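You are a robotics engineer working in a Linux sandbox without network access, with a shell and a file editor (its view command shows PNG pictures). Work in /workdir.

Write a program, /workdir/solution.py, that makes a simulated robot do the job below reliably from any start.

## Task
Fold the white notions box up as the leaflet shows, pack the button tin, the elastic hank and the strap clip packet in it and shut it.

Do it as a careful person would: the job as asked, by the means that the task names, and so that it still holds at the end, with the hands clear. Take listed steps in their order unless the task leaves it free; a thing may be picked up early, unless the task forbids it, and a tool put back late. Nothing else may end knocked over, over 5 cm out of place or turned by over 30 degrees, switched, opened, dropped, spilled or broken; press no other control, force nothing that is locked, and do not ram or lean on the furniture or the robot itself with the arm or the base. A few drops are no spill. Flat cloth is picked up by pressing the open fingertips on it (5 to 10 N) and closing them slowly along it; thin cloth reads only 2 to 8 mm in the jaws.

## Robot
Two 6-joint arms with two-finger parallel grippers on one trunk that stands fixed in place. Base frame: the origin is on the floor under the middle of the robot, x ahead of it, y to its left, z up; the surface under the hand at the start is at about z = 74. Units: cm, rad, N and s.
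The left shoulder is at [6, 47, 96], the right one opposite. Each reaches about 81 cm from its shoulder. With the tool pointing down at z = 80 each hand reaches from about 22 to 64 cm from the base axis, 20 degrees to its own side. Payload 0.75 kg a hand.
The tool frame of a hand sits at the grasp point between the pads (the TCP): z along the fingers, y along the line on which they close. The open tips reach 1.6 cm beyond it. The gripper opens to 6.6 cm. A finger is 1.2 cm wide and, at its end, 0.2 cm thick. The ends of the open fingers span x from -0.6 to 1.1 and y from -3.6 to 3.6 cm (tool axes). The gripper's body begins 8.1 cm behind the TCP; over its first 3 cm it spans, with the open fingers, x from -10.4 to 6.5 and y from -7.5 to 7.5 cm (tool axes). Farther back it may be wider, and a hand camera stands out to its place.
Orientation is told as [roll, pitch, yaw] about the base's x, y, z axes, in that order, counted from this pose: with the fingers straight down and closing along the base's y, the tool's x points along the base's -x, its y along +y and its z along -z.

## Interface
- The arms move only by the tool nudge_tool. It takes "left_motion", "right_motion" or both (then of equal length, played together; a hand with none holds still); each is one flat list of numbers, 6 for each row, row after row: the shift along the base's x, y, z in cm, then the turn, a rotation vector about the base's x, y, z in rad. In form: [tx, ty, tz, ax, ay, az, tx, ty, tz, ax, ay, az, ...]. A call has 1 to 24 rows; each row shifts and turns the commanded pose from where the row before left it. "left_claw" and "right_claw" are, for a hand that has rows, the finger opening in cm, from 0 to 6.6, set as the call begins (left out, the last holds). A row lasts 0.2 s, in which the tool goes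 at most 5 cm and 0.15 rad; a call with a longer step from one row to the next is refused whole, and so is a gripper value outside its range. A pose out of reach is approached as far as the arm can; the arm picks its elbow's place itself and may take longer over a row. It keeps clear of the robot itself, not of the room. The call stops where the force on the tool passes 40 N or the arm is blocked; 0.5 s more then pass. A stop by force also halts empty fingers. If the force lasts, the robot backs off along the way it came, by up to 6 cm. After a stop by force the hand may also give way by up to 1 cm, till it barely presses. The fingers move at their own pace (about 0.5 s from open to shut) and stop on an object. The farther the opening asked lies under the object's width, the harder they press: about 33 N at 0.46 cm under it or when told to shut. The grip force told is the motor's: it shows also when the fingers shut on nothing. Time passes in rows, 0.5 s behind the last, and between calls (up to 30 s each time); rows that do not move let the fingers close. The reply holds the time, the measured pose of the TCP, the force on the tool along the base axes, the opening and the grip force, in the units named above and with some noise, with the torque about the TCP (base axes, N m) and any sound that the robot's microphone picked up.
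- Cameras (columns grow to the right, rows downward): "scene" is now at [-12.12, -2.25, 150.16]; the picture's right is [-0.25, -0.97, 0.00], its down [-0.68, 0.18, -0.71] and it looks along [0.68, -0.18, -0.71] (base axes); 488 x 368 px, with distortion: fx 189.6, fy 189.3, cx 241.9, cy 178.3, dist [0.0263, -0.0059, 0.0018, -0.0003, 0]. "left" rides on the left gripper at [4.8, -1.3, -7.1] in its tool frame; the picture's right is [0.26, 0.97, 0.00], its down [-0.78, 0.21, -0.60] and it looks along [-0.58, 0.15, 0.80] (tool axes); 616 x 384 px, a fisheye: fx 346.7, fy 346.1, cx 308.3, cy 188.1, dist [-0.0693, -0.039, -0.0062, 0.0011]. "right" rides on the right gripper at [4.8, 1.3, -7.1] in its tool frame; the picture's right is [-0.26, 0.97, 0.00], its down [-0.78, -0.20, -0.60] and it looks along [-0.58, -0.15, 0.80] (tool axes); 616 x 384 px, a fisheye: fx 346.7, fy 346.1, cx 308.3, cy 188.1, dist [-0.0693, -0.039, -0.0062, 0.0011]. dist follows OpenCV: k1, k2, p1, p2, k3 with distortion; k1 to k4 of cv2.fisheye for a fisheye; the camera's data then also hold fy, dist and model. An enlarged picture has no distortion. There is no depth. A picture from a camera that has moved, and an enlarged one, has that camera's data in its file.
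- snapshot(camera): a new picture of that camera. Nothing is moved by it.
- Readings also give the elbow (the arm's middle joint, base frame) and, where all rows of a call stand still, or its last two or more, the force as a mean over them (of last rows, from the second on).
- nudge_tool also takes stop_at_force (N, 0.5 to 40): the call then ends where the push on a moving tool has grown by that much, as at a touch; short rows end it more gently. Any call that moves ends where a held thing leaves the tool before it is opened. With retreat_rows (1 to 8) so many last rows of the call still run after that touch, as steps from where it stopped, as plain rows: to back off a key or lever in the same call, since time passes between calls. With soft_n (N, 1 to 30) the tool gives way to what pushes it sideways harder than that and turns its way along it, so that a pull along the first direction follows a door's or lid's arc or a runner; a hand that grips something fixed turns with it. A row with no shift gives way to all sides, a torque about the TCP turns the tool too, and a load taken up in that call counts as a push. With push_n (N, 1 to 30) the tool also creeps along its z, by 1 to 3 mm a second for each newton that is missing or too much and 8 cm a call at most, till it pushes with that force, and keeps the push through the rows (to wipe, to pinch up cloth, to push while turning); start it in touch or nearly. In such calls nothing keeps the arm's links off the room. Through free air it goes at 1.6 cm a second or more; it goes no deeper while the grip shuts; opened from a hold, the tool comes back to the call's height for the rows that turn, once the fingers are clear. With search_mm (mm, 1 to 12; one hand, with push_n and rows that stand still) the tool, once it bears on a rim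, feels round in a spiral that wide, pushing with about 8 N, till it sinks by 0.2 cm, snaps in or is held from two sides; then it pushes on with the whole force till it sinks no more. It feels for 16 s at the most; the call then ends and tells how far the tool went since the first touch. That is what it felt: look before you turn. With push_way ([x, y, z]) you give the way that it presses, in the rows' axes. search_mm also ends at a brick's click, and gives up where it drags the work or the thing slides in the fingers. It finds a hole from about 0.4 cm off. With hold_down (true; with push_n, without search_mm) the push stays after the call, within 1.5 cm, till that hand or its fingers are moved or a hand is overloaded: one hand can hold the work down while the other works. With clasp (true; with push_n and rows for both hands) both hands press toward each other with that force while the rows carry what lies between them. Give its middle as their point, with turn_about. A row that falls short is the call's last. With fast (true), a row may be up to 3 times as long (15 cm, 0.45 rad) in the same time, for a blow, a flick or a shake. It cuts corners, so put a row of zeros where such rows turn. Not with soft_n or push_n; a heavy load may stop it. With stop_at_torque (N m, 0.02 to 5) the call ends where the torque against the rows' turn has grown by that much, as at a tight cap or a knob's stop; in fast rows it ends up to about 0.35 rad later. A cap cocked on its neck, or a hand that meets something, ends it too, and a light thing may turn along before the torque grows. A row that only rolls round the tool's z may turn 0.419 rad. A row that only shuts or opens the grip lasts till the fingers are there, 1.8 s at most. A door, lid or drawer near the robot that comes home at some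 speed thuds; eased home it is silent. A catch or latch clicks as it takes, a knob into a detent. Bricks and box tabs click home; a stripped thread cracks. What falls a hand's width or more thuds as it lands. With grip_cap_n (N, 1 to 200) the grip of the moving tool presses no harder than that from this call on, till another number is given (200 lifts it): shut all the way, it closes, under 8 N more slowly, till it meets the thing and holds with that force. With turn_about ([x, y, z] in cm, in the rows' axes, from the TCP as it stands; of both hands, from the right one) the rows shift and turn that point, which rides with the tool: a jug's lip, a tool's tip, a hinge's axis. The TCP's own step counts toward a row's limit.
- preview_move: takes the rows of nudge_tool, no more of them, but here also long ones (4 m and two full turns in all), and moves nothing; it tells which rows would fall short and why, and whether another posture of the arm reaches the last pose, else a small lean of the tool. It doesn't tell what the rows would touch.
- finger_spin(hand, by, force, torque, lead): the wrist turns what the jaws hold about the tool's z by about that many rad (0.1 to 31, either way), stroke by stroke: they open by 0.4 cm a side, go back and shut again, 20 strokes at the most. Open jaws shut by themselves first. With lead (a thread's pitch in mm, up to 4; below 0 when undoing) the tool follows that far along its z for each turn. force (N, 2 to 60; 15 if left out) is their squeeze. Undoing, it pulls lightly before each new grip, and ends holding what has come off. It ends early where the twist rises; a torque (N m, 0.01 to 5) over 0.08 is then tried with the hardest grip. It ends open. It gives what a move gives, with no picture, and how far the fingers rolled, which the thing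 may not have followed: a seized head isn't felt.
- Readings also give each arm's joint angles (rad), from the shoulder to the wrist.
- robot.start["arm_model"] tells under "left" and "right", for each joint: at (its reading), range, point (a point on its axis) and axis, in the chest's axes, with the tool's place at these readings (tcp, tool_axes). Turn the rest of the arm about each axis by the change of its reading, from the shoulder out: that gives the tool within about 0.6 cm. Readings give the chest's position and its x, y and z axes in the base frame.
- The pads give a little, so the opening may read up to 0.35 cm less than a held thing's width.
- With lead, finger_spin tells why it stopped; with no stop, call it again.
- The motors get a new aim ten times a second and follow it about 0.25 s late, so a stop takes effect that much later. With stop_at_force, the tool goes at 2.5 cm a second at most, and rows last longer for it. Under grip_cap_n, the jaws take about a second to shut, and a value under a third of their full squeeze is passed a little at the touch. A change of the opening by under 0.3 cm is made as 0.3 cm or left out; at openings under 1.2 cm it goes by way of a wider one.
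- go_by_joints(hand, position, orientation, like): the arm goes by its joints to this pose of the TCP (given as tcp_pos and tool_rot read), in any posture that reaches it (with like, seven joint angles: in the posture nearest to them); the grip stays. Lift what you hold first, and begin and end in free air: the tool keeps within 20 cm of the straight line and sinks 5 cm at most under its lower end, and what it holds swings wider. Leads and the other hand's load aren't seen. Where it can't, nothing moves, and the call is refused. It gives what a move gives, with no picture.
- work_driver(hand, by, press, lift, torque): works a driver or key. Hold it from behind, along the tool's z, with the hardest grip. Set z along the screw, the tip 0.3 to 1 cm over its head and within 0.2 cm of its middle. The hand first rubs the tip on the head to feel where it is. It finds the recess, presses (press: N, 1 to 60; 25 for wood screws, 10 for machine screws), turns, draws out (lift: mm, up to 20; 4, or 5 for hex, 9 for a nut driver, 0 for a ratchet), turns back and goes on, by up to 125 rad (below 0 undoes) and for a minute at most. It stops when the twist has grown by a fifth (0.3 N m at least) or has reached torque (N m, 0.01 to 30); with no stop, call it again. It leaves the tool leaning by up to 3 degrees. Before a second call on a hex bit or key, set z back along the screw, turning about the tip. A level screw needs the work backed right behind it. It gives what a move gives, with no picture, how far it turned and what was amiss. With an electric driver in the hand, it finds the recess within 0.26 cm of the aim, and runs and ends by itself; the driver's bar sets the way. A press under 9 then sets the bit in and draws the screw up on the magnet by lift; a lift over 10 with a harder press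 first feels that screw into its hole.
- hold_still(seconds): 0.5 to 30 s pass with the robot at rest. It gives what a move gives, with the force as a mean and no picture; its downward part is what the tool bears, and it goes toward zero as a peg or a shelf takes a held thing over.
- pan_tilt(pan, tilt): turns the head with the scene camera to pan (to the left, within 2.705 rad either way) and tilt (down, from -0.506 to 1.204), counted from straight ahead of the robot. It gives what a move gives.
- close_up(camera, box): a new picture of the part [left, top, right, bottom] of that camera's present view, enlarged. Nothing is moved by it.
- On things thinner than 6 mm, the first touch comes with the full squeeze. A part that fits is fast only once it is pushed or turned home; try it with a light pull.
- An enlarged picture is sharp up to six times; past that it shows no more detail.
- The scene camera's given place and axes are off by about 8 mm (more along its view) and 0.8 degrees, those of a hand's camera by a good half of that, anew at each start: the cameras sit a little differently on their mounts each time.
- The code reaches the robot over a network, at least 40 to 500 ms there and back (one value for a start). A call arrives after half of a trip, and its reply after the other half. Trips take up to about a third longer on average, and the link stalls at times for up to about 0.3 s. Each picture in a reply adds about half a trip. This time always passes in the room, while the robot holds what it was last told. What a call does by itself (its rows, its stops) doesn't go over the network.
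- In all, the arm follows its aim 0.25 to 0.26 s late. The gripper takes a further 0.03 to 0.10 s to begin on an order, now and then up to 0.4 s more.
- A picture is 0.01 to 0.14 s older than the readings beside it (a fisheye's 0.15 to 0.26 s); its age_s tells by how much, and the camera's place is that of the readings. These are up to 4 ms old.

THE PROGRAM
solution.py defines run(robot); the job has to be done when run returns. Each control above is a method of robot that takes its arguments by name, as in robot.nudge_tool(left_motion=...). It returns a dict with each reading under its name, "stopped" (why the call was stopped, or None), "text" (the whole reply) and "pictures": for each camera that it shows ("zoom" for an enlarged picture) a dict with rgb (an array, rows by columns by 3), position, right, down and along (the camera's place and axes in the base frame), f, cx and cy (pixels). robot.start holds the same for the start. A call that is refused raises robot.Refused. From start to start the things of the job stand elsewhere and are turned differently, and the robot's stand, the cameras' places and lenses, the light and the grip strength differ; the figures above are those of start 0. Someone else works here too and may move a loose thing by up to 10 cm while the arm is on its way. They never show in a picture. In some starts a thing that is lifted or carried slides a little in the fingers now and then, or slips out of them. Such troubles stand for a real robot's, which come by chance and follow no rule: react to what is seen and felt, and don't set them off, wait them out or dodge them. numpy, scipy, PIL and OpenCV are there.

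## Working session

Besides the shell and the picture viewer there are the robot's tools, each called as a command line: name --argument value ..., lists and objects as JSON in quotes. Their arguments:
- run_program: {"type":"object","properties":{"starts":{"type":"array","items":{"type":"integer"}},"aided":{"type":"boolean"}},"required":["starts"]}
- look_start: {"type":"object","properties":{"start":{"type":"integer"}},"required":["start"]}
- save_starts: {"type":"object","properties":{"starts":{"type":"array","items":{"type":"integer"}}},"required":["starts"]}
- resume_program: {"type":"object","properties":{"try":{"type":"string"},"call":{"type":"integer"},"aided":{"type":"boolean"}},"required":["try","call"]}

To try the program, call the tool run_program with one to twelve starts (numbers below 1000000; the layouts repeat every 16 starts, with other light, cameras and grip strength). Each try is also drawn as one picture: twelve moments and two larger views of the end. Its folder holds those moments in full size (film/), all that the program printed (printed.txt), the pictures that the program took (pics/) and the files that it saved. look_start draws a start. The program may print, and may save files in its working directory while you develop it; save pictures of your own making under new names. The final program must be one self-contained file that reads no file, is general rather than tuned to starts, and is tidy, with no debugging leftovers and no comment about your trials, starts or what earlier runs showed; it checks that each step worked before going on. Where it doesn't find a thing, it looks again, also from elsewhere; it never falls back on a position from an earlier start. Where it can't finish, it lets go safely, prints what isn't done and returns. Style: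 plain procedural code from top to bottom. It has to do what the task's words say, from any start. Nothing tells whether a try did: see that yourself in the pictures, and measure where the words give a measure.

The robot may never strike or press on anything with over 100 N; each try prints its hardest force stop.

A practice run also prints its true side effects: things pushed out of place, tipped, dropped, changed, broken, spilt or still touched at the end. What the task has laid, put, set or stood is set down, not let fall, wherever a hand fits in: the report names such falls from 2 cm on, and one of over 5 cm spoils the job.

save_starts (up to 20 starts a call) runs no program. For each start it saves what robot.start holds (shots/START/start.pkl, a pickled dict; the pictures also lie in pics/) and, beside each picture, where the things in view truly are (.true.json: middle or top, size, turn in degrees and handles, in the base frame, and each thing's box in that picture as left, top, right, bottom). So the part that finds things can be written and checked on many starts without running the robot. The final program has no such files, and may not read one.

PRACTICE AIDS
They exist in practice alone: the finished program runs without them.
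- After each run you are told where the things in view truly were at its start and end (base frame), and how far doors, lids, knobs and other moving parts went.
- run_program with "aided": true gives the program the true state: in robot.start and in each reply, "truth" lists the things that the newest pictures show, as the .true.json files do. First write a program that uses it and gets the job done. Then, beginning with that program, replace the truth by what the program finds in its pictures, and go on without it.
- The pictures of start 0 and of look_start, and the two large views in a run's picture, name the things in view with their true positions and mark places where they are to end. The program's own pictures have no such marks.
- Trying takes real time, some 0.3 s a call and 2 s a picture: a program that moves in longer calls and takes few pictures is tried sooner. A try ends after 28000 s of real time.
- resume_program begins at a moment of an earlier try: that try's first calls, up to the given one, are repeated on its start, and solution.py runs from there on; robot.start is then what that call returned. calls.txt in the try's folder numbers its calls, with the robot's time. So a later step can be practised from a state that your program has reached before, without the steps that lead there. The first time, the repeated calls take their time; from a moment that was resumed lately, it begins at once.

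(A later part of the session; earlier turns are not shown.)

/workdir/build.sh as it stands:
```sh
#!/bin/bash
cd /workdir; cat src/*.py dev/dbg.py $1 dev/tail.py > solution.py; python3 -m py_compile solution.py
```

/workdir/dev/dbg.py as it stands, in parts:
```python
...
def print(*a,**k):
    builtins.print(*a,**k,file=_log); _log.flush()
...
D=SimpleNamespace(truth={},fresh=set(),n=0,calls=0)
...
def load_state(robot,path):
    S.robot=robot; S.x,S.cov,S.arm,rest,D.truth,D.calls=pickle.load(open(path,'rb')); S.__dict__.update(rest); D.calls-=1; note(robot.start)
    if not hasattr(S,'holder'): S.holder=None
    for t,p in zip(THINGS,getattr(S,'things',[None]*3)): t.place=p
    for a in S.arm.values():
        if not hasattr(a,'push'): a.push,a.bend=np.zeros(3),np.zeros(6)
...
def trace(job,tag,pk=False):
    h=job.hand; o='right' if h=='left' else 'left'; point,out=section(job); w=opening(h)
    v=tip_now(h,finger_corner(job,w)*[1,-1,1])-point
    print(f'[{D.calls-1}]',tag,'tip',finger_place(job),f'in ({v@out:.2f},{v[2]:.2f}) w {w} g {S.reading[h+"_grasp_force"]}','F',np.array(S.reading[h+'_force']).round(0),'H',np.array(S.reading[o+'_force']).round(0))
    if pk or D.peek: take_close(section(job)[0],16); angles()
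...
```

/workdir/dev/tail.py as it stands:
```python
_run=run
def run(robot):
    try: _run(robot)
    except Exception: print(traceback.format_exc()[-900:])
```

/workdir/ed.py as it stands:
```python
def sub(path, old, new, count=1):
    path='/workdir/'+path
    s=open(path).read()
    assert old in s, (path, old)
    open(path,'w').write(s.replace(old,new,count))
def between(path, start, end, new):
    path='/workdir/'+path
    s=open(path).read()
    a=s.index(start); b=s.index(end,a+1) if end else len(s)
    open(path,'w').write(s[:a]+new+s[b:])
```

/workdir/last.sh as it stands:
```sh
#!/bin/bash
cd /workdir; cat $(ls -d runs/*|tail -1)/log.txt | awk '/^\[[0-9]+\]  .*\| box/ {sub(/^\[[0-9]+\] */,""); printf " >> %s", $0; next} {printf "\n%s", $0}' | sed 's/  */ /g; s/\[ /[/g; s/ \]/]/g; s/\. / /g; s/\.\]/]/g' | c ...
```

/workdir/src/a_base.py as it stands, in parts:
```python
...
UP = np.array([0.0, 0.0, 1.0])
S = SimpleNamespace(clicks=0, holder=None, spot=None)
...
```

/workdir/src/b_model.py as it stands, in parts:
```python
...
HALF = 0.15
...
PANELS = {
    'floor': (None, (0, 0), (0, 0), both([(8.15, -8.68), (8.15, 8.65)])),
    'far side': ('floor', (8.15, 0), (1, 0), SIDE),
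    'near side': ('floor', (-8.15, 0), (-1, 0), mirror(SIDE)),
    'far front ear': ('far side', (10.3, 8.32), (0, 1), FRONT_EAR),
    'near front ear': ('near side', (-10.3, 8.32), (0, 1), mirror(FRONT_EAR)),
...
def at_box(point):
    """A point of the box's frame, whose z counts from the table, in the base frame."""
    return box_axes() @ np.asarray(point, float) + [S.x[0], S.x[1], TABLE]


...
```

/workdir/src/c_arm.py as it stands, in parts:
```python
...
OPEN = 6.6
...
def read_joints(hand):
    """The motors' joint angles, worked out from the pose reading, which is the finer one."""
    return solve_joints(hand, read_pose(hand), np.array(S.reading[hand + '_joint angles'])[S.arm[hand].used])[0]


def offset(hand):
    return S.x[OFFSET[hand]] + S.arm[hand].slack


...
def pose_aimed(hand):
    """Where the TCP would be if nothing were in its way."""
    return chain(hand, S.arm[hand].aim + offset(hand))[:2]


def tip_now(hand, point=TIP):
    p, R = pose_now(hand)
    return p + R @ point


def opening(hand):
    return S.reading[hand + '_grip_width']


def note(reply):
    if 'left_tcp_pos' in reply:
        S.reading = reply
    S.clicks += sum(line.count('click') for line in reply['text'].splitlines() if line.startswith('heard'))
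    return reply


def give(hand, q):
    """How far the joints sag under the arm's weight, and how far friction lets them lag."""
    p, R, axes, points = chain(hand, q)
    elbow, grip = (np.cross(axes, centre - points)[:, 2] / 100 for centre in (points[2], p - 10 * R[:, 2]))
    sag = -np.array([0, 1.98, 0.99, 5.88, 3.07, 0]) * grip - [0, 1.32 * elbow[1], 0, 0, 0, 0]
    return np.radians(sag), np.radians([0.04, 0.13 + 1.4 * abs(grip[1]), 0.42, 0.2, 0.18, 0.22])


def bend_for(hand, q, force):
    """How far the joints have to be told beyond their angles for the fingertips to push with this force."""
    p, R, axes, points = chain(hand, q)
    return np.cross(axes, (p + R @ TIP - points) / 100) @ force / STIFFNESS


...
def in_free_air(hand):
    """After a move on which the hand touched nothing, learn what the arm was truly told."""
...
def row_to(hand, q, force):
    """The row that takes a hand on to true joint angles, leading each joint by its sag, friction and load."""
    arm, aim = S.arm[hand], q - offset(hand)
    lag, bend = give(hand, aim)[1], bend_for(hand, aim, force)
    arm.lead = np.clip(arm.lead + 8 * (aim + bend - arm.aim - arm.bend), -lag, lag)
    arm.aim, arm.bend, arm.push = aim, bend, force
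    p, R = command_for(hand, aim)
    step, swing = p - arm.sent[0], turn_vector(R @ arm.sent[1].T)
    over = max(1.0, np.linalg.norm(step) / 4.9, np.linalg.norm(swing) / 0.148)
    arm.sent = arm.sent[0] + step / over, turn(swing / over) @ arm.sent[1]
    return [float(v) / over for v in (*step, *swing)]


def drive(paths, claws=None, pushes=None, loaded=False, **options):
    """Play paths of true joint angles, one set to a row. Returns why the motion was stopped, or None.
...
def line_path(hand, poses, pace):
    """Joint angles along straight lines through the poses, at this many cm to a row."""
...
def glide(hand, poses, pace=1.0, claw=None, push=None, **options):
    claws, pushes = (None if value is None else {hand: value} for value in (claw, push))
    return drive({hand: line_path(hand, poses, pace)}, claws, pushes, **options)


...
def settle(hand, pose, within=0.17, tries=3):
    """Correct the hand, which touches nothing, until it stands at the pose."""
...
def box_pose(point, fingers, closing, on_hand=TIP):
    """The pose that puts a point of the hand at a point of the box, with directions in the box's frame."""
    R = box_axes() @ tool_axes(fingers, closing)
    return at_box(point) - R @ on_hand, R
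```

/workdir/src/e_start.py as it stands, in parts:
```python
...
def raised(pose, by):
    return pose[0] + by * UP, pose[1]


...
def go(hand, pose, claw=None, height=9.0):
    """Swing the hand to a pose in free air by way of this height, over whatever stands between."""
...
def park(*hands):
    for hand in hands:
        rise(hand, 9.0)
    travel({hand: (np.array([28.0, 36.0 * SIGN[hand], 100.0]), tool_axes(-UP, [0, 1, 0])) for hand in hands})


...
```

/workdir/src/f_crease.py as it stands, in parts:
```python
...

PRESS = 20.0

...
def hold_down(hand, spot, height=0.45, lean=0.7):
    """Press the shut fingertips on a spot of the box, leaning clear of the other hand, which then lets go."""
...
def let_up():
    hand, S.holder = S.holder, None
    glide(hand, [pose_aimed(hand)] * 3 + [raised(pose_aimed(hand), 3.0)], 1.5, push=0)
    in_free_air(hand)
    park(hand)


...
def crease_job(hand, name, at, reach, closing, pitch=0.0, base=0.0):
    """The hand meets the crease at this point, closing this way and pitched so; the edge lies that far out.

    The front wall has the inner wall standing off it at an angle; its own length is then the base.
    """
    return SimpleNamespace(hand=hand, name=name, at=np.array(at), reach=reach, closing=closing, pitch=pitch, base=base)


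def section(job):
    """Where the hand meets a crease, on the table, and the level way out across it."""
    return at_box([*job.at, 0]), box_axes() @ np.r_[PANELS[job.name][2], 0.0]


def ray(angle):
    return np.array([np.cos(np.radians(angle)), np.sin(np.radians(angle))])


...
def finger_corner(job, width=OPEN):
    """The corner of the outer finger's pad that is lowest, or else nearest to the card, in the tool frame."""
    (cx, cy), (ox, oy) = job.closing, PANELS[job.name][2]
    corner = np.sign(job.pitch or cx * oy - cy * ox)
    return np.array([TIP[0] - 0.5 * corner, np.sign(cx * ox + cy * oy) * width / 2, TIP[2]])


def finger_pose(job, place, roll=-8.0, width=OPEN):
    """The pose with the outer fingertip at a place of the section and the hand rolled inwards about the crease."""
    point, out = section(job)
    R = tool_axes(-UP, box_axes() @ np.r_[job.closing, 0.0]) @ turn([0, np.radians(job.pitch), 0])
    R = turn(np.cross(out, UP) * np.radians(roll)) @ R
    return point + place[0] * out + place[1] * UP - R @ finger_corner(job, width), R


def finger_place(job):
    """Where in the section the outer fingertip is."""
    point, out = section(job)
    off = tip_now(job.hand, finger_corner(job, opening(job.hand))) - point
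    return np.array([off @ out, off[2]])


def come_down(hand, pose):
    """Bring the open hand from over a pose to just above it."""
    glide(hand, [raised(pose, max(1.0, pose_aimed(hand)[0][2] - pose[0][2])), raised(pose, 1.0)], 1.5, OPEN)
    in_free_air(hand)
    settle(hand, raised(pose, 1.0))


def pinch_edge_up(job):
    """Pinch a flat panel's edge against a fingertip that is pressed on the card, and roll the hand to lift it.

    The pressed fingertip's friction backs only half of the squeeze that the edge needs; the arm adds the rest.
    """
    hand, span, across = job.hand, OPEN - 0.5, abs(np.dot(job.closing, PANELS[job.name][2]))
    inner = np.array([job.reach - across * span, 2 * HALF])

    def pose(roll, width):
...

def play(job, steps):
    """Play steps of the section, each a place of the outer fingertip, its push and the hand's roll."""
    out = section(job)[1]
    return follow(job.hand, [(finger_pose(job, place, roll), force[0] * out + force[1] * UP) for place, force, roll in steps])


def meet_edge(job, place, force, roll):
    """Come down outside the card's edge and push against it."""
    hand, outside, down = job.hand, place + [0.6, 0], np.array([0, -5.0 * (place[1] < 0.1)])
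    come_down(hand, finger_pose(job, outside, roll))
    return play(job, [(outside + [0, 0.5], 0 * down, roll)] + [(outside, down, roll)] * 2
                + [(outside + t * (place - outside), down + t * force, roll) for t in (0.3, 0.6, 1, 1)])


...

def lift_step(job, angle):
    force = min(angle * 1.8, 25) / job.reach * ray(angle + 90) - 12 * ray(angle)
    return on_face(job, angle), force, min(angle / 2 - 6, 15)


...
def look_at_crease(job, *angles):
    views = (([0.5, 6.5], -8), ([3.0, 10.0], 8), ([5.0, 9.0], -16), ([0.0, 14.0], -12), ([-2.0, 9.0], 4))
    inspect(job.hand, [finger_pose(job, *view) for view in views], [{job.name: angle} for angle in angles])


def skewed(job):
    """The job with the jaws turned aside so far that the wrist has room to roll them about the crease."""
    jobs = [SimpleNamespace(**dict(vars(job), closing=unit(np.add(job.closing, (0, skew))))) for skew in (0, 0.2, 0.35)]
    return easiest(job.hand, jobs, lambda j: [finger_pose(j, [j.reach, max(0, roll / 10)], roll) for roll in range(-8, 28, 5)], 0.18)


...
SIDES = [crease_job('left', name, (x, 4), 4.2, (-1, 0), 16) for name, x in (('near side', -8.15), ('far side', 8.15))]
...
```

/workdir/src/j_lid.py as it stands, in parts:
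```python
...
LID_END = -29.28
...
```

```bash
cd /workdir && ./last.sh | grep -v "^\[[0-9]*\] fit" 
```

```text
## near side [-1 0]
[59] touched tip [4.1 -0.05] in (-1.75,0.17) w 5.85 g 8.6 F [-5 6 20] H [2 2 21] >> | box [38.5, 3.4] -1 
[62] pinched tip [4.06 0.18] in (-1.60,0.17) w 5.66 g 14.7 F [-16 8 22] H [6 4 20] >> NS=4 | box [38.5, 3.3] -2 
[64] roll 9 tip [3.9 0.97] in (-1.61,0.15) w 5.57 g 16.3 F [-19 11 25] H [5 4 21] >> NS=15 | box [38.5, 3.3] -2 
[66] roll 18 tip [3.6 1.75] in (-1.39,0.18) w 5.24 g 14.0 F [-14 6 25] H [5 4 20] >> NS=26 | box [38.5, 3.3] -2 
[68] roll 27 tip [3.3 2.26] in (-0.74,0.24) w 4.52 g 13.7 F [-16 6 24] H [4 5 19] >> NS=33 | box [38.5, 3.3] -2 
## far side [-1 0]
[84] touched tip [4.19 -0.06] in (-1.95,0.13) w 6.14 g 8.7 F [12 -10 8] H [2 0 22] >> NS=12 | box [38.6, 3.2] -2 
[87] pinched tip [3.9 0.14] in (-2.22,0.12) w 6.12 g 13.7 F [17 -8 15] H [2 1 23] >> FS=3 NS=12 | box [38.3, 3.3] -1 
[89] roll 9 tip [3.47 0.98] in (-1.83,0.20) w 5.36 g 12.5 F [19 -8 13] H [1 -1 24] >> FS=14 NS=12 | box [38.1, 3.4] 0 
[91] roll 18 tip [2.93 1.52] in (-1.34,0.23) w 4.46 g 11.5 F [18 -8 16] H [0 0 23] >> FS=22 NS=12 | box [37.8, 3.5] 1 
[93] roll 27 tip [2.14 1.9] in (-1.32,0.23) w 3.84 g 0.1 F [11 -4 20] H [2 2 22] >> FS=6 NS=12 | box [37.8, 3.5] 1 
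 STOP stopped in row 14 (left hand): the arm was blocked (hand on the other arm); the commanded pose is no @ tests:1942 hold_down:994 go:886 travel:479
Traceback (most recent call last):
 File "solution.py", line 1954, in run
 try: _run(robot)
 ~~~~^^^^^^^
 File "solution.py", line 1951, in run
 tests()
 ~~~~~^^
 File "solution.py", line 1942, in tests
 hold_down(*hold)
 ~~~~~~~~~^^^^^^^
 File "solution.py", line 994, in hold_down
 go(hand, raised(pose, 1.5), 0.0)
 ~~^^^^^^^^^^^^^^^^^^^^^^^^^^^^^^
 File "solution.py", line 891, in go
 raise Trouble(f'the {hand} hand was stopped on its way')
<run_path>.Trouble: the left hand was stopped on its way
```

```bash
cd /workdir && python3 - <<'EOF'
from ed import *
between('src/f_crease.py','def pinch_edge_up(job):','def play(job, steps):','''def push_against_holder(job, poses, down, inwards):
    """Press down and push across the crease, while the holding hand pushes back so that the box doesn't slide."""
    out = section(job)[1]
    return drive({job.hand: line_path(job.hand, poses, 3.0), S.holder: line_path(S.holder, [pose_aimed(S.holder)], 3.0)},
                 pushes={job.hand: -down * UP - inwards * out, S.holder: -PRESS * UP + 0.65 * inwards * out})


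def pinch_edge_up(job):
    """Pinch a flat panel's edge against a fingertip that is pressed on the card, and roll the hand to lift it.

    The pressed fingertip's friction backs only half of the squeeze that the edge needs; the arm adds the rest.
    """
    hand, span, across = job.hand, OPEN - 0.5, abs(np.dot(job.closing, PANELS[job.name][2]))
    inner = np.array([job.reach - across * span, 2 * HALF])

    def pose(roll, width):
        return finger_pose(job, inner + across * width * ray(roll), roll, width)

    come_down(hand, pose(-2.6, OPEN))
    glide(hand, [pose(-2.6, OPEN)], 0.6)
    stopped = glide(hand, [pose(-2.6, OPEN)] * 3, push=-18 * UP)
    stopped = stopped or glide(hand, [pose(-2.6, span)] * 2 + [pose(roll, span) for roll in (-2.2, -1.8)], 1.0,
                               span - 0.8, grip_cap_n=10)
    trace(job, 'touched')
    span = opening(hand)
    inner = finger_place(job, -1)
    stopped = stopped or push_against_holder(job, [pose(-1.5, span)] * 3, D.P, D.F)
    stopped = stopped or glide(hand, [pose(roll, span) for roll in (-1, 0, 1)], 1.0, span - 2.2, grip_cap_n=D.cap)
    trace(job, 'pinched')
    for part in np.array_split(np.arange(3, 28, 3), 3 if D.peek else 1):
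        stopped = stopped or glide(hand, [pose(roll, span - roll / 60) for roll in part], 3.0)
        trace(job, f'roll {part[-1]}')
    push_against_holder(job, [pose_aimed(hand)], 0, 0)
    glide(hand, [raised(pose_aimed(hand), 0.2)], 3.0, OPEN)
    glide(hand, [raised(pose(10, OPEN), 1.0), raised(pose(-8, OPEN), 6.5)], 2.0)
    in_free_air(hand)


''')
sub('src/f_crease.py','''def finger_place(job):
    """Where in the section the outer fingertip is."""
    point, out = section(job)
    off = tip_now(job.hand, finger_corner(job, opening(job.hand))) - point''','''def finger_place(job, side=1):
    """Where in the section the outer fingertip is, or with a side of -1 the inner one."""
    point, out = section(job)
    off = tip_now(job.hand, finger_corner(job, side * opening(job.hand))) - point''')
EOF
cat > dev/e202.py <<'EOF'
D.F=11; D.cap=15; D.P=18
JOBS=[(('right',(0,-4)),SIDES[0]),(('right',(0,-4)),SIDES[1])]+[(('left',(0,-14),0.45,0.85),crease_job('right',*a)) for a in (('near wing', (-7.7, -23), 3.45, (1, 0)),('far wing', (7.7, -23), 3.45, (1, 0)),('flap', (0, LID_END), 3.32, (0, 1)))]
def tests():
    for hold,job in JOBS:
        if S.holder and S.holder!=hold[0]: park(hold[0]); let_up()
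        hold_down(*hold)
        job=skewed(job); print('##',job.name,job.closing)
        go(job.hand, finger_pose(job, [0.5, 6.5]), OPEN)
        look_at_crease(job, 0)
        pinch_edge_up(job)
        look_at_crease(job, 12, 0, 25)
def run(robot):
    load_state(robot,'/workdir/runs/076_start5/fold_sides_46.pkl')
    D.peek=True
    tests()
EOF
./build.sh dev/e202.py
```

```text
(no output)
```

resume_program --try "076_start5" --call 46 --aided true

```text
start 5: the program ran to its end; ended at 261 s after 139 calls; force stops 0; side effects: notions box lid is still touched; picture: runs/080_start5/film.png
truly, at the start (base frame, cm): white notions box middle [43.3, -1.1, 74.1], turned 147.0 degrees; button tin middle [33.3, 27.3, 75.0], turned -81.0 degrees; white notions box inside top [43.2, -1.3, 74.3], turned 147.0 degrees; elastic hank middle [47.2, 28.3, 74.9], turned -91.0 degrees; strap clip packet middle [45.1, -40.9, 75.0], turned -66.0 degrees; white notions box lid middle [31.9, -18.9, 74.1], turned to 0.0 degrees (shut 90.0, open 0.0); white notions box back wall middle [37.5, -10.2, 74.1], turned to -0.0 degrees (shut 90.0, open 0.0); white notions box right front ear middle [40.6, 13.7, 74.1], turned to -0.0 degrees (shut 90.0, open 0.0); white notions box right side middle [34.6, 4.4, 74.1], turned to 0.0 degrees (shut 90.0, open 0.0); white notions box right lid wing middle [23.9, -14.1, 74.1], turned to 0.0 degrees (shut 90.0, open 0.0); white notions box right back ear middle [28.8, -4.6, 74.1], turned to 0.0 degrees (shut 90.0, open 0.0); white notions box left lid wing middle [39.6, -24.2, 74.1], turned to 0.0 degrees (shut 90.0, open 0.0); white notions box left back ear middle [46.2, -15.7, 74.1], turned to 0.0 degrees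 (shut 90.0, open 0.0); white notions box lid flap middle [26.6, -27.2, 74.1], turned to 0.0 degrees (shut 90.0, open 0.0); white notions box front wall middle [49.2, 8.0, 74.1], turned to -0.0 degrees (shut 90.0, open 0.0); white notions box wall top middle [50.5, 10.1, 74.1], turned to 0.0 degrees (shut 90.0, open 0.0)
truly, at the end (base frame, cm): white notions box middle [37.5, 3.8, 74.2], turned -177.0 degrees; button tin middle [33.3, 27.3, 75.0], turned -81.0 degrees; white notions box inside top [37.5, 3.6, 74.3], turned -177.0 degrees; elastic hank middle [47.2, 28.3, 74.9], turned -91.0 degrees; strap clip packet middle [45.1, -40.9, 75.0], turned -66.0 degrees; white notions box back wall middle [38.1, -7.0, 74.1], turned to -0.1 degrees (shut 90.0, open 0.0); white notions box lid middle [38.7, -17.3, 74.1], turned to 0.2 degrees (shut 90.0, open 0.0); white notions box lid flap middle [39.3, -27.0, 74.8], turned to 20.8 degrees (shut 90.0, open 0.0); white notions box left back ear middle [48.4, -6.3, 74.2], turned to 0.1 degrees (shut 90.0, open 0.0); white notions box right back ear middle [27.9, -7.6, 74.7], turned to 0.1 degrees (shut 90.0, open 0.0); white notions box left lid wing middle [48.1, -17.0, 74.2], turned to 0.3 degrees (shut 90.0, open 0.0); white notions box right lid wing middle [29.5, -18.1, 74.7], turned to 21.5 degrees (shut 90.0, open 0.0); white notions box left side middle [47.8, 4.4, 74.2], turned to 0.1 degrees (shut 90.0, open 0.0); white notions box right side middle [27.2, 3.2, 74.7], turned to 15.1 degrees (shut 90.0, open 0.0); white notions box front wall middle [36.8, 14.6, 74.2], turned to 0.7 degrees (shut 90.0, open 0.0); white notions box left front ear middle [47.1, 15.4, 74.2], turned to 0.2 degrees (shut 90.0, open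 0.0)
truly, parts that move: white notions box lid turns from 90 (shut) to 0 (open) degrees: 0 at the start, -0.2 to 0.3 on the way, 0.2 at the end; white notions box back wall turns from 90 (shut) to 0 (open) degrees: -0 at the start, -0.3 to 0.2 on the way, -0.1 at the end; white notions box right front ear turns from 90 (shut) to 0 (open) degrees: -0 at the start, -0 to 0.1 on the way, 0.1 at the end; white notions box right side turns from 90 (shut) to 0 (open) degrees: 0 at the start, 0 to 39.1 on the way, 15.1 at the end; white notions box right lid wing turns from 90 (shut) to 0 (open) degrees: 0 at the start, 0 to 49.9 on the way, 21.5 at the end; white notions box right back ear turns from 90 (shut) to 0 (open) degrees: 0 at the start, 0 to 0.1 on the way, 0.1 at the end; white notions box left lid wing turns from 90 (shut) to 0 (open) degrees: 0 at the start, 0 to 4.5 on the way, 0.3 at the end; white notions box left back ear turns from 90 (shut) to 0 (open) degrees: 0 at the start, 0 to 0.1 on the way, 0.1 at the end
```

```bash
cd /workdir && ./last.sh | grep -v "^\[[0-9]*\] fit" 
```

```text
## near side [-1 0]
[59] touched tip [4.17 -0.01] in (-1.70,0.19) w 5.87 g 7.5 F [-6 6 23] H [2 3 21] >> | box [38.5, 3.4] -1 
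[62] pinched tip [4.12 0.2] in (-1.71,0.18) w 5.83 g 13.9 F [-18 13 27] H [7 1 21] >> NS=4 | box [38.5, 3.4] -2 
[64] roll 9 tip [3.97 0.99] in (-1.75,0.17) w 5.78 g 14.2 F [-19 12 27] H [8 -1 23] >> NS=15 | box [38.5, 3.4] -2 
[66] roll 18 tip [3.65 1.87] in (-1.74,0.20) w 5.64 g 12.7 F [-19 12 27] H [7 0 24] >> NS=27 | box [38.5, 3.4] -2 
[68] roll 27 tip [3.18 2.59] in (-1.70,0.22) w 5.43 g 12.4 F [-20 11 28] H [7 -0 23] >> NS=39 | box [38.5, 3.3] -2 
## far side [-1 0]
[86] touched tip [4.02 -0.04] in (-1.94,0.14) w 5.97 g 7.8 F [13 -12 8] H [1 1 9] >> NS=15 | box [38.4, 3.4] -1 
[89] pinched tip [3.56 0.16] in (-1.72,0.13) w 5.28 g 10.5 F [13 -3 10] H [-6 -2 10] >> FS=4 NS=15 | box [38.1, 3.4] 1 
[91] roll 9 tip [3.07 0.76] in (-1.34,0.17) w 4.45 g 10.9 F [18 -6 10] H [-6 -0 10] >> FS=11 NS=15 | box [37.8, 3.4] 2 
[93] roll 18 tip [2.12 1.15] in (-1.24,0.15) w 3.51 g 0.1 F [15 -4 10] H [-6 -1 10] >> NS=15 | box [37.6, 3.3] 3 
[95] roll 27 tip [1.74 1.76] in (-1.43,0.25) w 3.51 g 0.0 F [12 -3 13] H [-6 0 10] >> NS=15 | box [37.6, 3.3] 3 
## near wing [1 0]
[120] touched tip [3.37 0.01] in (-2.63,0.20) w 6.0 g 8.1 F [-5 -7 20] H [1 -2 21] >> NS=15 | box [37.5, 3.4] 3 
[123] pinched tip [3.26 0.26] in (-2.73,0.21) w 5.99 g 13.9 F [-17 -9 25] H [11 -5 22] >> NS=15 nwing=6 | box [37.4, 3.4] 4 
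[125] roll 9 tip [3.09 1.1] in (-2.71,0.22) w 5.87 g 13.1 F [-17 -9 22] H [9 -3 22] >> NS=15 nwing=20 | box [37.4, 3.4] 4 
[127] roll 18 tip [2.67 1.92] in (-2.74,0.25) w 5.66 g 13.2 F [-19 -9 27] H [9 -3 23] >> NS=15 nwing=35 | box [37.4, 3.4] 4 
[129] roll 27 tip [2.09 2.6] in (-2.67,0.26) w 5.3 g 12.7 F [-17 -7 27] H [9 -3 22] >> NS=15 nwing=49 | box [37.4, 3.4] 4 
## far wing [1 0]
[145] touched tip [3.43 -0.01] in (-2.44,0.19) w 5.87 g 8.7 F [8 5 9] H [-3 6 15] >> NS=15 fwing=2 nwing=22 | box [37.4, 3.4] 4 
[148] pinched tip [3.13 0.2] in (-2.72,0.22) w 5.85 g 14.8 F [19 7 11] H [-2 -4 8] >> NS=15 fwing=4 nwing=22 | box [37.6, 3.4] 3 
[150] roll 9 tip [0.95 0.65] in (-2.70,0.21) w 3.67 g 0.0 F [7 1 17] H [-3 -4 8] >> NS=15 nwing=22 | box [37.7, 3.5] 3 
[152] roll 18 tip [0.79 1.25] in (-2.72,0.24) w 3.65 g 0.0 F [4 0 19] H [-2 -5 8] >> NS=15 nwing=22 | box [37.7, 3.5] 3 
[154] roll 27 tip [0.51 1.8] in (-2.75,0.24) w 3.61 g 0.0 F [2 -2 19] H [-3 -4 8] >> NS=15 nwing=22 | box [37.7, 3.5] 3 
## flap [0 1]
[170] touched tip [3.31 -0.03] in (-2.62,0.18) w 5.93 g 8.0 F [-9 -5 25] H [6 -7 16] >> NS=15 nwing=22 | box [37.6, 3.6] 3 
[173] pinched tip [3.1 0.21] in (-2.81,0.18) w 5.91 g 13.8 F [-11 -17 26] H [2 4 9] >> NS=15 nwing=22 flap=5 | box [37.5, 3.7] 3 
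[175] roll 9 tip [2.94 1] in (-2.79,0.17) w 5.79 g 13.8 F [-10 -16 25] H [1 4 8] >> NS=15 nwing=22 flap=19 | box [37.5, 3.7] 3 
[177] roll 18 tip [2.53 1.84] in (-2.81,0.18) w 5.59 g 14.2 F [-8 -15 27] H [0 4 8] >> NS=15 nwing=22 flap=34 | box [37.5, 3.7] 3 
[179] roll 27 tip [2.02 2.42] in (-2.42,0.21) w 4.96 g 12.2 F [-8 -17 26] H [1 4 8] >> NS=15 nwing=22 flap=46 | box [37.5, 3.8] 3 
```

```bash
cd /workdir && cat > dev/e203.py <<'EOF'
def run(robot):
    load_state(robot,'/workdir/runs/076_start5/fold_sides_46.pkl')
    h='left'
    pose=box_pose([6,4,0.3],-UP,[-1,0,0])
    go(h,raised(pose,1.0),0.0)
    settle(h,raised(pose,1.0))
    q0=read_joints(h)
    def step(dz,n):
        for k in range(n):
            r=note(robot.nudge_tool(left_motion=[0,0,dz/2,0,0,0]*2+[0]*12))
            q=read_joints(h)
            print(f'{dz:+.2f}',(tip_now(h)-at_box([6,4,0])).round(3).tolist(),np.array(r['left_force']).round(1),np.degrees(q-q0).round(2))
            if r['left_force'][2]>33 and dz<0: break
    step(-0.2,16); step(0.2,5); step(-0.2,6); step(0.2,16)
EOF
./build.sh dev/e203.py
```

```text
(no output)
```

resume_program --try "076_start5" --call 46 --aided true

```text
start 5: the program ran to its end; ended at 153 s after 46 calls; force stops 0; side effects: none; picture: runs/081_start5/film.png
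truly, at the start (base frame, cm): white notions box middle [43.3, -1.1, 74.1], turned 147.0 degrees; button tin middle [33.3, 27.3, 75.0], turned -81.0 degrees; white notions box inside top [43.2, -1.3, 74.3], turned 147.0 degrees; elastic hank middle [47.2, 28.3, 74.9], turned -91.0 degrees; strap clip packet middle [45.1, -40.9, 75.0], turned -66.0 degrees; white notions box lid middle [31.9, -18.9, 74.1], turned to 0.0 degrees (shut 90.0, open 0.0); white notions box back wall middle [37.5, -10.2, 74.1], turned to -0.0 degrees (shut 90.0, open 0.0); white notions box right front ear middle [40.6, 13.7, 74.1], turned to -0.0 degrees (shut 90.0, open 0.0); white notions box right side middle [34.6, 4.4, 74.1], turned to 0.0 degrees (shut 90.0, open 0.0); white notions box right lid wing middle [23.9, -14.1, 74.1], turned to 0.0 degrees (shut 90.0, open 0.0); white notions box right back ear middle [28.8, -4.6, 74.1], turned to 0.0 degrees (shut 90.0, open 0.0); white notions box left lid wing middle [39.6, -24.2, 74.1], turned to 0.0 degrees (shut 90.0, open 0.0); white notions box left back ear middle [46.2, -15.7, 74.1], turned to 0.0 degrees (shut 90.0, open 0.0); white notions box lid flap middle [26.6, -27.2, 74.1], turned to 0.0 degrees (shut 90.0, open 0.0); white notions box front wall middle [49.2, 8.0, 74.1], turned to -0.0 degrees (shut 90.0, open 0.0); white notions box wall top middle [50.5, 10.1, 74.1], turned to 0.0 degrees (shut 90.0, open 0.0)
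truly, at the end (base frame, cm): white notions box middle [38.7, 3.2, 74.2], turned 179.0 degrees; button tin middle [33.3, 27.3, 75.0], turned -81.0 degrees; white notions box inside top [38.7, 3.0, 74.3], turned 179.0 degrees; elastic hank middle [47.2, 28.3, 74.9], turned -91.0 degrees; strap clip packet middle [45.1, -40.9, 75.0], turned -66.0 degrees; white notions box left side middle [49.0, 3.0, 74.2], turned to 0.2 degrees (shut 90.0, open 0.0); white notions box left front ear middle [49.3, 14.0, 74.2], turned to 0.1 degrees (shut 90.0, open 0.0); white notions box front wall middle [39.0, 14.0, 74.2], turned to 0.0 degrees (shut 90.0, open 0.0); white notions box wall top middle [39.0, 16.5, 74.2], turned to 0.3 degrees (shut 90.0, open 0.0); white notions box inner wall middle [39.1, 19.0, 74.2], turned to 0.0 degrees (shut 90.0, open 0.0); white notions box left back ear middle [48.7, -7.8, 74.2], turned to 0.0 degrees (shut 90.0, open 0.0); white notions box back wall middle [38.4, -7.6, 74.2], turned to -0.0 degrees (shut 90.0, open 0.0); white notions box right side middle [28.4, 3.5, 74.2], turned to 0.1 degrees (shut 90.0, open 0.0); white notions box right front ear middle [28.7, 14.5, 74.2], turned to 0.1 degrees (shut 90.0, open 0.0); white notions box right back ear middle [28.1, -7.3, 74.2], turned to 0.0 degrees (shut 90.0, open 0.0); white notions box left lid wing middle [47.5, -18.4, 74.2], turned to 0.2 degrees (shut 90.0, open 0.0)
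truly, parts that move: white notions box lid turns from 90 (shut) to 0 (open) degrees: 0 at the start, 0 to 0 on the way, 0 at the end; white notions box back wall turns from 90 (shut) to 0 (open) degrees: -0 at the start, -0 to -0 on the way, -0 at the end; white notions box right front ear turns from 90 (shut) to 0 (open) degrees: -0 at the start, -0 to 0.1 on the way, 0.1 at the end; white notions box right side turns from 90 (shut) to 0 (open) degrees: 0 at the start, 0 to 0.1 on the way, 0.1 at the end; white notions box right lid wing turns from 90 (shut) to 0 (open) degrees: 0 at the start, 0 to 0.1 on the way, 0.1 at the end; white notions box right back ear turns from 90 (shut) to 0 (open) degrees: 0 at the start, 0 to 0 on the way, 0 at the end; white notions box left lid wing turns from 90 (shut) to 0 (open) degrees: 0 at the start, 0 to 0.2 on the way, 0.2 at the end; white notions box left back ear turns from 90 (shut) to 0 (open) degrees: 0 at the start, 0 to 0 on the way, 0 at the end
```

```bash
cd /workdir && ./last.sh
```

```text
-0.20 [-0.027, -0.019, 1.088] [-6.8 6 2.3] [0.01 0.2 -0.22 -0 0.18 0.01]
-0.20 [-0.069, -0.069, 0.958] [-3.7 4.1 2.5] [0.07 0.35 -0.24 0 0.05 0.07]
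-0.20 [-0.072, -0.025, 0.748] [-4.8 5.2 2.5] [0.04 0.62 -0.35 0.01 0.05 0.03]
-0.20 [-0.076, -0.028, 0.577] [-5.6 5.4 3.1] [0.01 0.73 -0.21 0.1 -0.28 -0.05]
-0.20 [-0.075, -0.07, 0.339] [-5.7 6.2 3.2] [0.07 0.98 -0.21 0.02 -0.61 0.03]
-0.20 [-0.045, -0.145, 0.24] [-2.4 1.6 3] [0.1 1.12 -0.28 0.02 -0.84 -0]
-0.20 [-0.029, -0.134, 0.139] [-7 6.9 7.7] [0.05 1.3 -0.43 0.11 -0.78 -0.09]
-0.20 [0.012, -0.179, 0.139] [-2.4 2.3 8.3] [0.05 1.3 -0.43 0.11 -0.94 -0.1]
-0.20 [0.015, -0.201, 0.1] [-6.6 6.8 9.3] [0.1 1.31 -0.37 0.02 -1.1 -0.02]
-0.20 [0.043, -0.244, 0.1] [-10.1 9.7 11.8] [0.08 1.36 -0.47 0.11 -1.13 -0.08]
-0.20 [0.086, -0.298, 0.101] [-8.5 10.5 13.7] [0.11 1.38 -0.51 0.02 -1.27 -0.12]
-0.20 [0.221, -0.432, 0.113] [-2.8 4 16.9] [0.13 1.42 -0.61 -0.02 -1.66 -0.09]
-0.20 [0.228, -0.445, 0.102] [-9 8.6 18.9] [0.08 1.43 -0.61 0.11 -1.71 -0.2]
-0.20 [0.248, -0.465, 0.102] [-9.8 10.2 20.5] [0.08 1.49 -0.74 0.11 -1.64 -0.19]
-0.20 [0.341, -0.525, 0.103] [-9.1 9.2 21.7] [0.06 1.46 -0.67 0.11 -2 -0.23]
-0.20 [0.35, -0.545, 0.093] [-11.1 12.1 24.5] [0.06 1.52 -0.77 0.11 -1.96 -0.22]
+0.20 [0.383, -0.569, 0.104] [-10.7 11.5 21.9] [0.07 1.5 -0.74 0.07 -2.09 -0.19]
+0.20 [0.383, -0.629, 0.084] [-5.7 4.9 18.1] [0.12 1.61 -0.93 0.07 -2.01 -0.14]
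+0.20 [0.393, -0.629, 0.084] [-5.5 5.4 16.3] [0.11 1.63 -0.96 0.07 -2 -0.15]
+0.20 [0.39, -0.627, 0.092] [-9 8.7 13] [0.08 1.68 -1.09 0.15 -1.84 -0.21]
+0.20 [0.39, -0.637, 0.092] [-1.7 1.7 11.8] [0.09 1.7 -1.12 0.15 -1.82 -0.2]
-0.20 [0.39, -0.637, 0.092] [-2.4 3.2 13.3] [0.09 1.7 -1.12 0.15 -1.82 -0.2]
-0.20 [0.393, -0.639, 0.094] [-3.7 4.3 16.1] [0.12 1.64 -1 0.06 -1.97 -0.14]
-0.20 [0.403, -0.649, 0.084] [-5.1 6.6 17.4] [0.12 1.68 -1.06 0.06 -1.95 -0.14]
-0.20 [0.429, -0.672, 0.072] [-2.9 4.9 21.9] [0.07 1.74 -1.16 0.2 -1.95 -0.25]
-0.20 [0.471, -0.697, 0.093] [-3 2.2 23.9] [0.05 1.69 -1.09 0.2 -2.13 -0.26]
-0.20 [0.484, -0.708, 0.094] [-7.1 8.9 24.3] [0.08 1.65 -1.03 0.11 -2.24 -0.2]
+0.20 [0.484, -0.718, 0.094] [-7.9 8.1 22.8] [0.09 1.67 -1.06 0.11 -2.22 -0.19]
+0.20 [0.494, -0.719, 0.104] [-7.5 8.4 20.2] [0.08 1.68 -1.09 0.11 -2.2 -0.19]
+0.20 [0.494, -0.729, 0.104] [0.4 0.8 17.4] [0.09 1.69 -1.13 0.11 -2.18 -0.18]
+0.20 [0.492, -0.732, 0.114] [1.6 -0.7 15.5] [0.06 1.62 -0.99 0.2 -2.32 -0.26]
+0.20 [0.492, -0.732, 0.114] [-4.3 4.2 13] [0.06 1.62 -0.99 0.2 -2.32 -0.26]
+0.20 [0.481, -0.727, 0.123] [-6.8 6.9 11.5] [0.07 1.72 -1.22 0.2 -2.03 -0.24]
+0.20 [0.481, -0.727, 0.123] [1.7 -1.8 7.5] [0.07 1.72 -1.22 0.2 -2.03 -0.24]
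+0.20 [0.463, -0.704, 0.133] [3.8 -3.2 5.3] [0.1 1.71 -1.22 0.11 -1.94 -0.17]
+0.20 [0.371, -0.626, 0.142] [2.6 -0.8 4.6] [0.11 1.63 -1.09 0.11 -1.75 -0.16]
+0.20 [0.358, -0.614, 0.141] [6.2 -5.1 3.8] [0.08 1.66 -1.16 0.2 -1.64 -0.23]
+0.20 [0.246, -0.488, 0.12] [3.7 -4 2.1] [0.1 1.71 -1.22 0.1 -1.13 -0.15]
+0.20 [0.224, -0.475, 0.119] [7 -6.7 1] [0.09 1.76 -1.33 0.15 -0.95 -0.29]
+0.20 [0.163, -0.422, 0.129] [9.1 -8.3 0.6] [0.1 1.64 -1.1 0.15 -0.98 -0.29]
+0.20 [-0.072, -0.185, 0.117] [-0.2 -0.2 -1.1] [0.14 1.58 -0.97 0.06 -0.24 -0.19]
+0.20 [-0.104, -0.154, 0.116] [2.7 -1 -1.9] [0.11 1.55 -0.89 0.15 -0.21 -0.15]
+0.20 [-0.136, -0.15, 0.155] [4.3 -4.4 -3.3] [0.11 1.55 -0.99 0.19 0 -0.15]
```

```bash
cd /workdir && python3 - <<'EOF'
from ed import *
sub('src/c_arm.py','''    """The row that takes a hand on to true joint angles, leading each joint by its sag, friction and load."""
    arm, aim = S.arm[hand], q - offset(hand)
    lag, bend = give(hand, aim)[1], bend_for(hand, aim, force)
    arm.lead = np.clip(arm.lead + 8 * (aim + bend - arm.aim - arm.bend), -lag, lag)
''','''    """The row that takes a hand on to true joint angles, leading each joint by its sag, friction and load.

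    While the hand presses hard on the table the lead for friction is kept, as a change would come off the press.
    """
    arm, aim = S.arm[hand], q - offset(hand)
    lag, bend = give(hand, aim)[1], bend_for(hand, aim, force)
    if max(force[2], arm.push[2]) > -16:
        arm.lead = np.clip(arm.lead + 8 * (aim + bend - arm.aim - arm.bend), -lag, lag)
''')
sub('dev/e202.py','D.P=18','D.P=22')
EOF
./build.sh dev/e202.py
```

```text
(no output)
```

resume_program --try "076_start5" --call 46 --aided true

```text
start 5: the program ran to its end; ended at 255 s after 133 calls; force stops 1, the hardest at 47 N; side effects: notions box lid is still touched; picture: runs/082_start5/film.png
truly, at the start (base frame, cm): white notions box middle [43.3, -1.1, 74.1], turned 147.0 degrees; button tin middle [33.3, 27.3, 75.0], turned -81.0 degrees; white notions box inside top [43.2, -1.3, 74.3], turned 147.0 degrees; elastic hank middle [47.2, 28.3, 74.9], turned -91.0 degrees; strap clip packet middle [45.1, -40.9, 75.0], turned -66.0 degrees; white notions box lid middle [31.9, -18.9, 74.1], turned to 0.0 degrees (shut 90.0, open 0.0); white notions box back wall middle [37.5, -10.2, 74.1], turned to -0.0 degrees (shut 90.0, open 0.0); white notions box right front ear middle [40.6, 13.7, 74.1], turned to -0.0 degrees (shut 90.0, open 0.0); white notions box right side middle [34.6, 4.4, 74.1], turned to 0.0 degrees (shut 90.0, open 0.0); white notions box right lid wing middle [23.9, -14.1, 74.1], turned to 0.0 degrees (shut 90.0, open 0.0); white notions box right back ear middle [28.8, -4.6, 74.1], turned to 0.0 degrees (shut 90.0, open 0.0); white notions box left lid wing middle [39.6, -24.2, 74.1], turned to 0.0 degrees (shut 90.0, open 0.0); white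 notions box left back ear middle [46.2, -15.7, 74.1], turned to 0.0 degrees (shut 90.0, open 0.0); white notions box lid flap middle [26.6, -27.2, 74.1], turned to 0.0 degrees (shut 90.0, open 0.0); white notions box front wall middle [49.2, 8.0, 74.1], turned to -0.0 degrees (shut 90.0, open 0.0); white notions box wall top middle [50.5, 10.1, 74.1], turned to 0.0 degrees (shut 90.0, open 0.0)
truly, at the end (base frame, cm): white notions box middle [38.4, 3.5, 74.2], turned 178.0 degrees; button tin middle [33.3, 27.3, 75.0], turned -81.0 degrees; white notions box inside top [38.4, 3.3, 74.3], turned 178.0 degrees; elastic hank middle [47.2, 28.3, 74.9], turned -91.0 degrees; strap clip packet middle [45.1, -40.9, 75.0], turned -66.0 degrees; white notions box back wall middle [38.1, -7.4, 74.1], turned to -0.2 degrees (shut 90.0, open 0.0); white notions box lid middle [37.8, -17.7, 74.1], turned to 0.2 degrees (shut 90.0, open 0.0); white notions box lid flap middle [37.5, -27.4, 74.8], turned to 21.6 degrees (shut 90.0, open 0.0); white notions box left back ear middle [48.4, -7.6, 74.3], turned to 0.1 degrees (shut 90.0, open 0.0); white notions box right back ear middle [27.9, -7.0, 74.7], turned to 0.1 degrees (shut 90.0, open 0.0); white notions box left lid wing middle [47.2, -18.2, 74.2], turned to 1.0 degrees (shut 90.0, open 0.0); white notions box right lid wing middle [28.5, -17.7, 74.2], turned to 0.5 degrees (shut 90.0, open 0.0); white notions box left side middle [48.7, 3.2, 74.3], turned to 3.0 degrees (shut 90.0, open 0.0); white notions box right side middle [28.2, 3.8, 74.7], turned to 14.6 degrees (shut 90.0, open 0.0); white notions box front wall middle [38.7, 14.3, 74.2], turned to 0.0 degrees (shut 90.0, open 0.0); white notions box left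 front ear middle [49.0, 14.2, 74.3], turned to 0.1 degrees (shut 90.0, open 0.0)
truly, parts that move: white notions box lid turns from 90 (shut) to 0 (open) degrees: 0 at the start, -0.3 to 0.2 on the way, 0.2 at the end; white notions box back wall turns from 90 (shut) to 0 (open) degrees: -0 at the start, -0.2 to 0.3 on the way, -0.2 at the end; white notions box right front ear turns from 90 (shut) to 0 (open) degrees: -0 at the start, -0 to 0.1 on the way, 0.1 at the end; white notions box right side turns from 90 (shut) to 0 (open) degrees: 0 at the start, 0 to 37.4 on the way, 14.6 at the end; white notions box right lid wing turns from 90 (shut) to 0 (open) degrees: 0 at the start, 0 to 5 on the way, 0.5 at the end; white notions box right back ear turns from 90 (shut) to 0 (open) degrees: 0 at the start, 0 to 0.1 on the way, 0.1 at the end; white notions box left lid wing turns from 90 (shut) to 0 (open) degrees: 0 at the start, 0 to 4.6 on the way, 1 at the end; white notions box left back ear turns from 90 (shut) to 0 (open) degrees: 0 at the start, 0 to 0.1 on the way, 0.1 at the end
```

```bash
cd /workdir && ./last.sh | grep -v "^\[[0-9]*\] fit" 
```

```text
## near side [-1 0]
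[59] touched tip [4.2 -0.04] in (-1.55,0.20) w 5.76 g 2.8 F [-3 3 21] H [4 2 20] >> | box [38.5, 3.4] -1 
[62] pinched tip [4.09 0.15] in (-1.59,0.19) w 5.68 g 14.4 F [-14 6 26] H [8 1 21] >> NS=3 | box [38.5, 3.4] -2 
[64] roll 9 tip [4.01 0.9] in (-1.56,0.17) w 5.62 g 13.1 F [-16 6 28] H [9 0 23] >> NS=14 | box [38.5, 3.4] -2 
[66] roll 18 tip [3.71 1.73] in (-1.60,0.18) w 5.53 g 13.1 F [-18 8 30] H [8 1 23] >> NS=26 | box [38.5, 3.4] -2 
[68] roll 27 tip [3.25 2.45] in (-1.50,0.19) w 5.26 g 12.4 F [-18 7 31] H [8 0 22] >> NS=37 | box [38.5, 3.4] -2 
## far side [-1 0]
[84] touched tip [4.21 -0.13] in (-1.85,0.07) w 6.06 g 8.0 F [11 -8 19] H [-0 -0 23] >> NS=15 | box [38.5, 3.3] -2 
[87] pinched tip [4.17 0.08] in (-1.87,0.07) w 6.04 g 13.9 F [23 -9 26] H [-6 0 24] >> FS=4 NS=15 | box [38.5, 3.4] -2 
[89] roll 9 tip [4.01 0.96] in (-1.90,0.11) w 5.97 g 13.8 F [22 -10 29] H [-6 -2 26] >> FS=14 NS=15 | box [38.5, 3.4] -1 
[91] roll 18 tip [1.8 1.19] in (-1.93,0.11) w 3.88 g 0.1 F [6 2 34] H [-7 -1 25] >> FS=3 NS=15 | box [38.5, 3.4] -1 
[93] roll 27 tip [1.48 1.8] in (-1.96,0.14) w 3.82 g 0.2 F [5 -1 35] H [-10 -3 25] >> FS=3 NS=15 | box [38.5, 3.4] -1 
## near wing [1 0]
[116] touched tip [3.41 0.02] in (-2.51,0.21) w 5.93 g 8.4 F [0 -0 15] H [2 -3 21] >> FS=3 NS=15 nwing=2 | box [38.5, 3.4] -1 
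[119] pinched tip [3.39 0.24] in (-2.50,0.22) w 5.89 g 13.8 F [-12 -2 23] H [7 -3 20] >> FS=3 NS=15 nwing=5 | box [38.5, 3.4] -1 
[121] roll 9 tip [1.22 0.73] in (-2.42,0.23) w 3.67 g 0.1 F [-3 1 16] H [8 -4 21] >> FS=3 NS=15 | box [38.4, 3.4] -1 
[123] roll 18 tip [1.03 1.25] in (-2.44,0.25) w 3.61 g 0.0 F [-6 2 17] H [8 -5 21] >> FS=3 NS=15 | box [38.4, 3.4] -1 
[125] roll 27 tip [0.78 1.79] in (-2.44,0.29) w 3.55 g 0.0 F [-7 2 18] H [9 -6 20] >> FS=3 NS=15 | box [38.4, 3.4] -1 
## far wing [0.98 0.2]
[141] touched tip [3.47 -0.07] in (-2.52,0.18) w 6.12 g 5.1 F [6 4 23] H [5 -9 18] >> FS=3 NS=15 | box [38.3, 3.5] -1 
[144] pinched tip [3.43 0.13] in (-2.54,0.15) w 6.08 g 14.2 F [21 6 29] H [-4 -3 22] >> FS=3 NS=15 fwing=5 | box [38.4, 3.5] -1 
 STOP stopped in row 3 (right hand): the force on the tool passed its limit at 47 N (the readings are from @ tests:1957 pinch_edge_up:1115
[146] roll 9 tip [1.27 0.67] in (-2.56,0.24) w 3.93 g 0.4 F [-2 -1 7] H [2 -2 1] >> FS=3 NS=15 | box [38.4, 3.5] -1 
[147] roll 18 tip [1.27 0.67] in (-2.56,0.24) w 3.93 g 0.4 F [-2 -1 7] H [2 -2 1] >> FS=3 NS=15 | box [38.4, 3.5] -1 
[148] roll 27 tip [1.27 0.67] in (-2.56,0.24) w 3.93 g 0.4 F [-2 -1 7] H [2 -2 1] >> FS=3 NS=15 | box [38.4, 3.5] -1 
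## flap [0 1]
[164] touched tip [3.35 -0.03] in (-2.64,0.16) w 5.99 g 8.5 F [-2 0 17] H [-3 4 22] >> FS=3 NS=15 | box [38.4, 3.5] -2 
[167] pinched tip [3.29 0.18] in (-2.66,0.14) w 5.95 g 13.9 F [-4 -11 22] H [-4 11 29] >> FS=3 NS=15 flap=5 | box [38.4, 3.5] -2 
[169] roll 9 tip [3.11 1] in (-2.68,0.17) w 5.85 g 12.8 F [-5 -11 23] H [-3 10 29] >> FS=3 NS=15 flap=19 | box [38.4, 3.5] -2 
[171] roll 18 tip [2.72 1.82] in (-2.68,0.18) w 5.64 g 13.5 F [-7 -15 27] H [-3 10 30] >> FS=3 NS=15 flap=35 | box [38.4, 3.5] -2 
[173] roll 27 tip [2.2 2.43] in (-2.23,0.20) w 4.96 g 12.0 F [-4 -14 27] H [-3 10 29] >> FS=3 NS=15 flap=47 | box [38.4, 3.5] -2 
```

```bash
cd /workdir && python3 - <<'EOF'
from ed import *
sub('src/c_arm.py','''    While the hand presses hard on the table the lead for friction is kept, as a change would come off the press.
''','''    A hard press on the table takes the arm's weight off the joints, and with it some of their friction.
''')
sub('src/c_arm.py','''    lag, bend = give(hand, aim)[1], bend_for(hand, aim, force)
    if max(force[2], arm.push[2]) > -16:
        arm.lead = np.clip(arm.lead + 8 * (aim + bend - arm.aim - arm.bend), -lag, lag)
''','''    lag, bend = give(hand, aim)[1] * np.interp(-force[2], [10, 18], [1, 0.5]), bend_for(hand, aim, force)
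    arm.lead = np.clip(arm.lead + 8 * (aim + bend - arm.aim - arm.bend), -lag, lag)
''')
sub('src/f_crease.py','PRESS = 20.0','PRESS = 23.0')
s=open('src/f_crease.py').read()
a=s.index('def push_against_holder'); b=s.index('def play(job, steps):')
s=s[:a]+s[b:]
new='''def push_against_holder(job, poses, down, inwards):
    """Press down and push across the crease, while the holding hand pushes back so that the box doesn't slide."""
    out = section(job)[1]
    return drive({job.hand: line_path(job.hand, poses, 3.0), S.holder: line_path(S.holder, [pose_aimed(S.holder)], 3.0)},
                 pushes={job.hand: -down * UP - inwards * out, S.holder: -PRESS * UP + 0.65 * inwards * out})


def pinch_edge_up(job):
    """Pinch a flat panel's edge against a fingertip that is pressed on the card, and roll the hand to lift it.

    The pressed fingertip's friction backs only half of the squeeze that the edge needs; the arm adds the rest.
    """
    hand, across = job.hand, abs(np.dot(job.closing, PANELS[job.name][2]))
    stopped = meet_edge(job, np.array([job.reach, 0.0]), np.array([-7.0, 0.0]), -6)
    trace(job, 'met')
    inner = np.array([finger_place(job, -1)[0], 2 * HALF])

    def pose(roll):
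        width = OPEN - max(0, roll) / 60
        return finger_pose(job, inner + across * width * ray(roll), roll, width)

    stopped = stopped or push_against_holder(job, [pose(roll) for roll in (-6, -5, -4, -3, -2, -1, 0)], D.P, D.F)
    trace(job, 'pressed')
    stopped = stopped or glide(hand, [pose(roll) for roll in (0.5, 1, 1.5, 2)], 3.0, OPEN - 2.4, grip_cap_n=D.cap)
    trace(job, 'pinched')
    for part in np.array_split(np.arange(4, 25, 2), 3 if D.peek else 1):
        stopped = stopped or glide(hand, [pose(roll) for roll in part], 3.0)
        trace(job, f'roll {part[-1]}')
    push_against_holder(job, [pose_aimed(hand)], 0, 0)
    glide(hand, [raised(pose_aimed(hand), 0.2)], 3.0, OPEN)
    glide(hand, [raised(pose(10), 1.0), raised(pose(-8), 6.5)], 2.0)
    in_free_air(hand)


'''
a=s.index('def lift_step(')
s=s[:a]+new+s[a:]
open('src/f_crease.py','w').write(s)
EOF
./build.sh dev/e202.py
```

```text
(no output)
```

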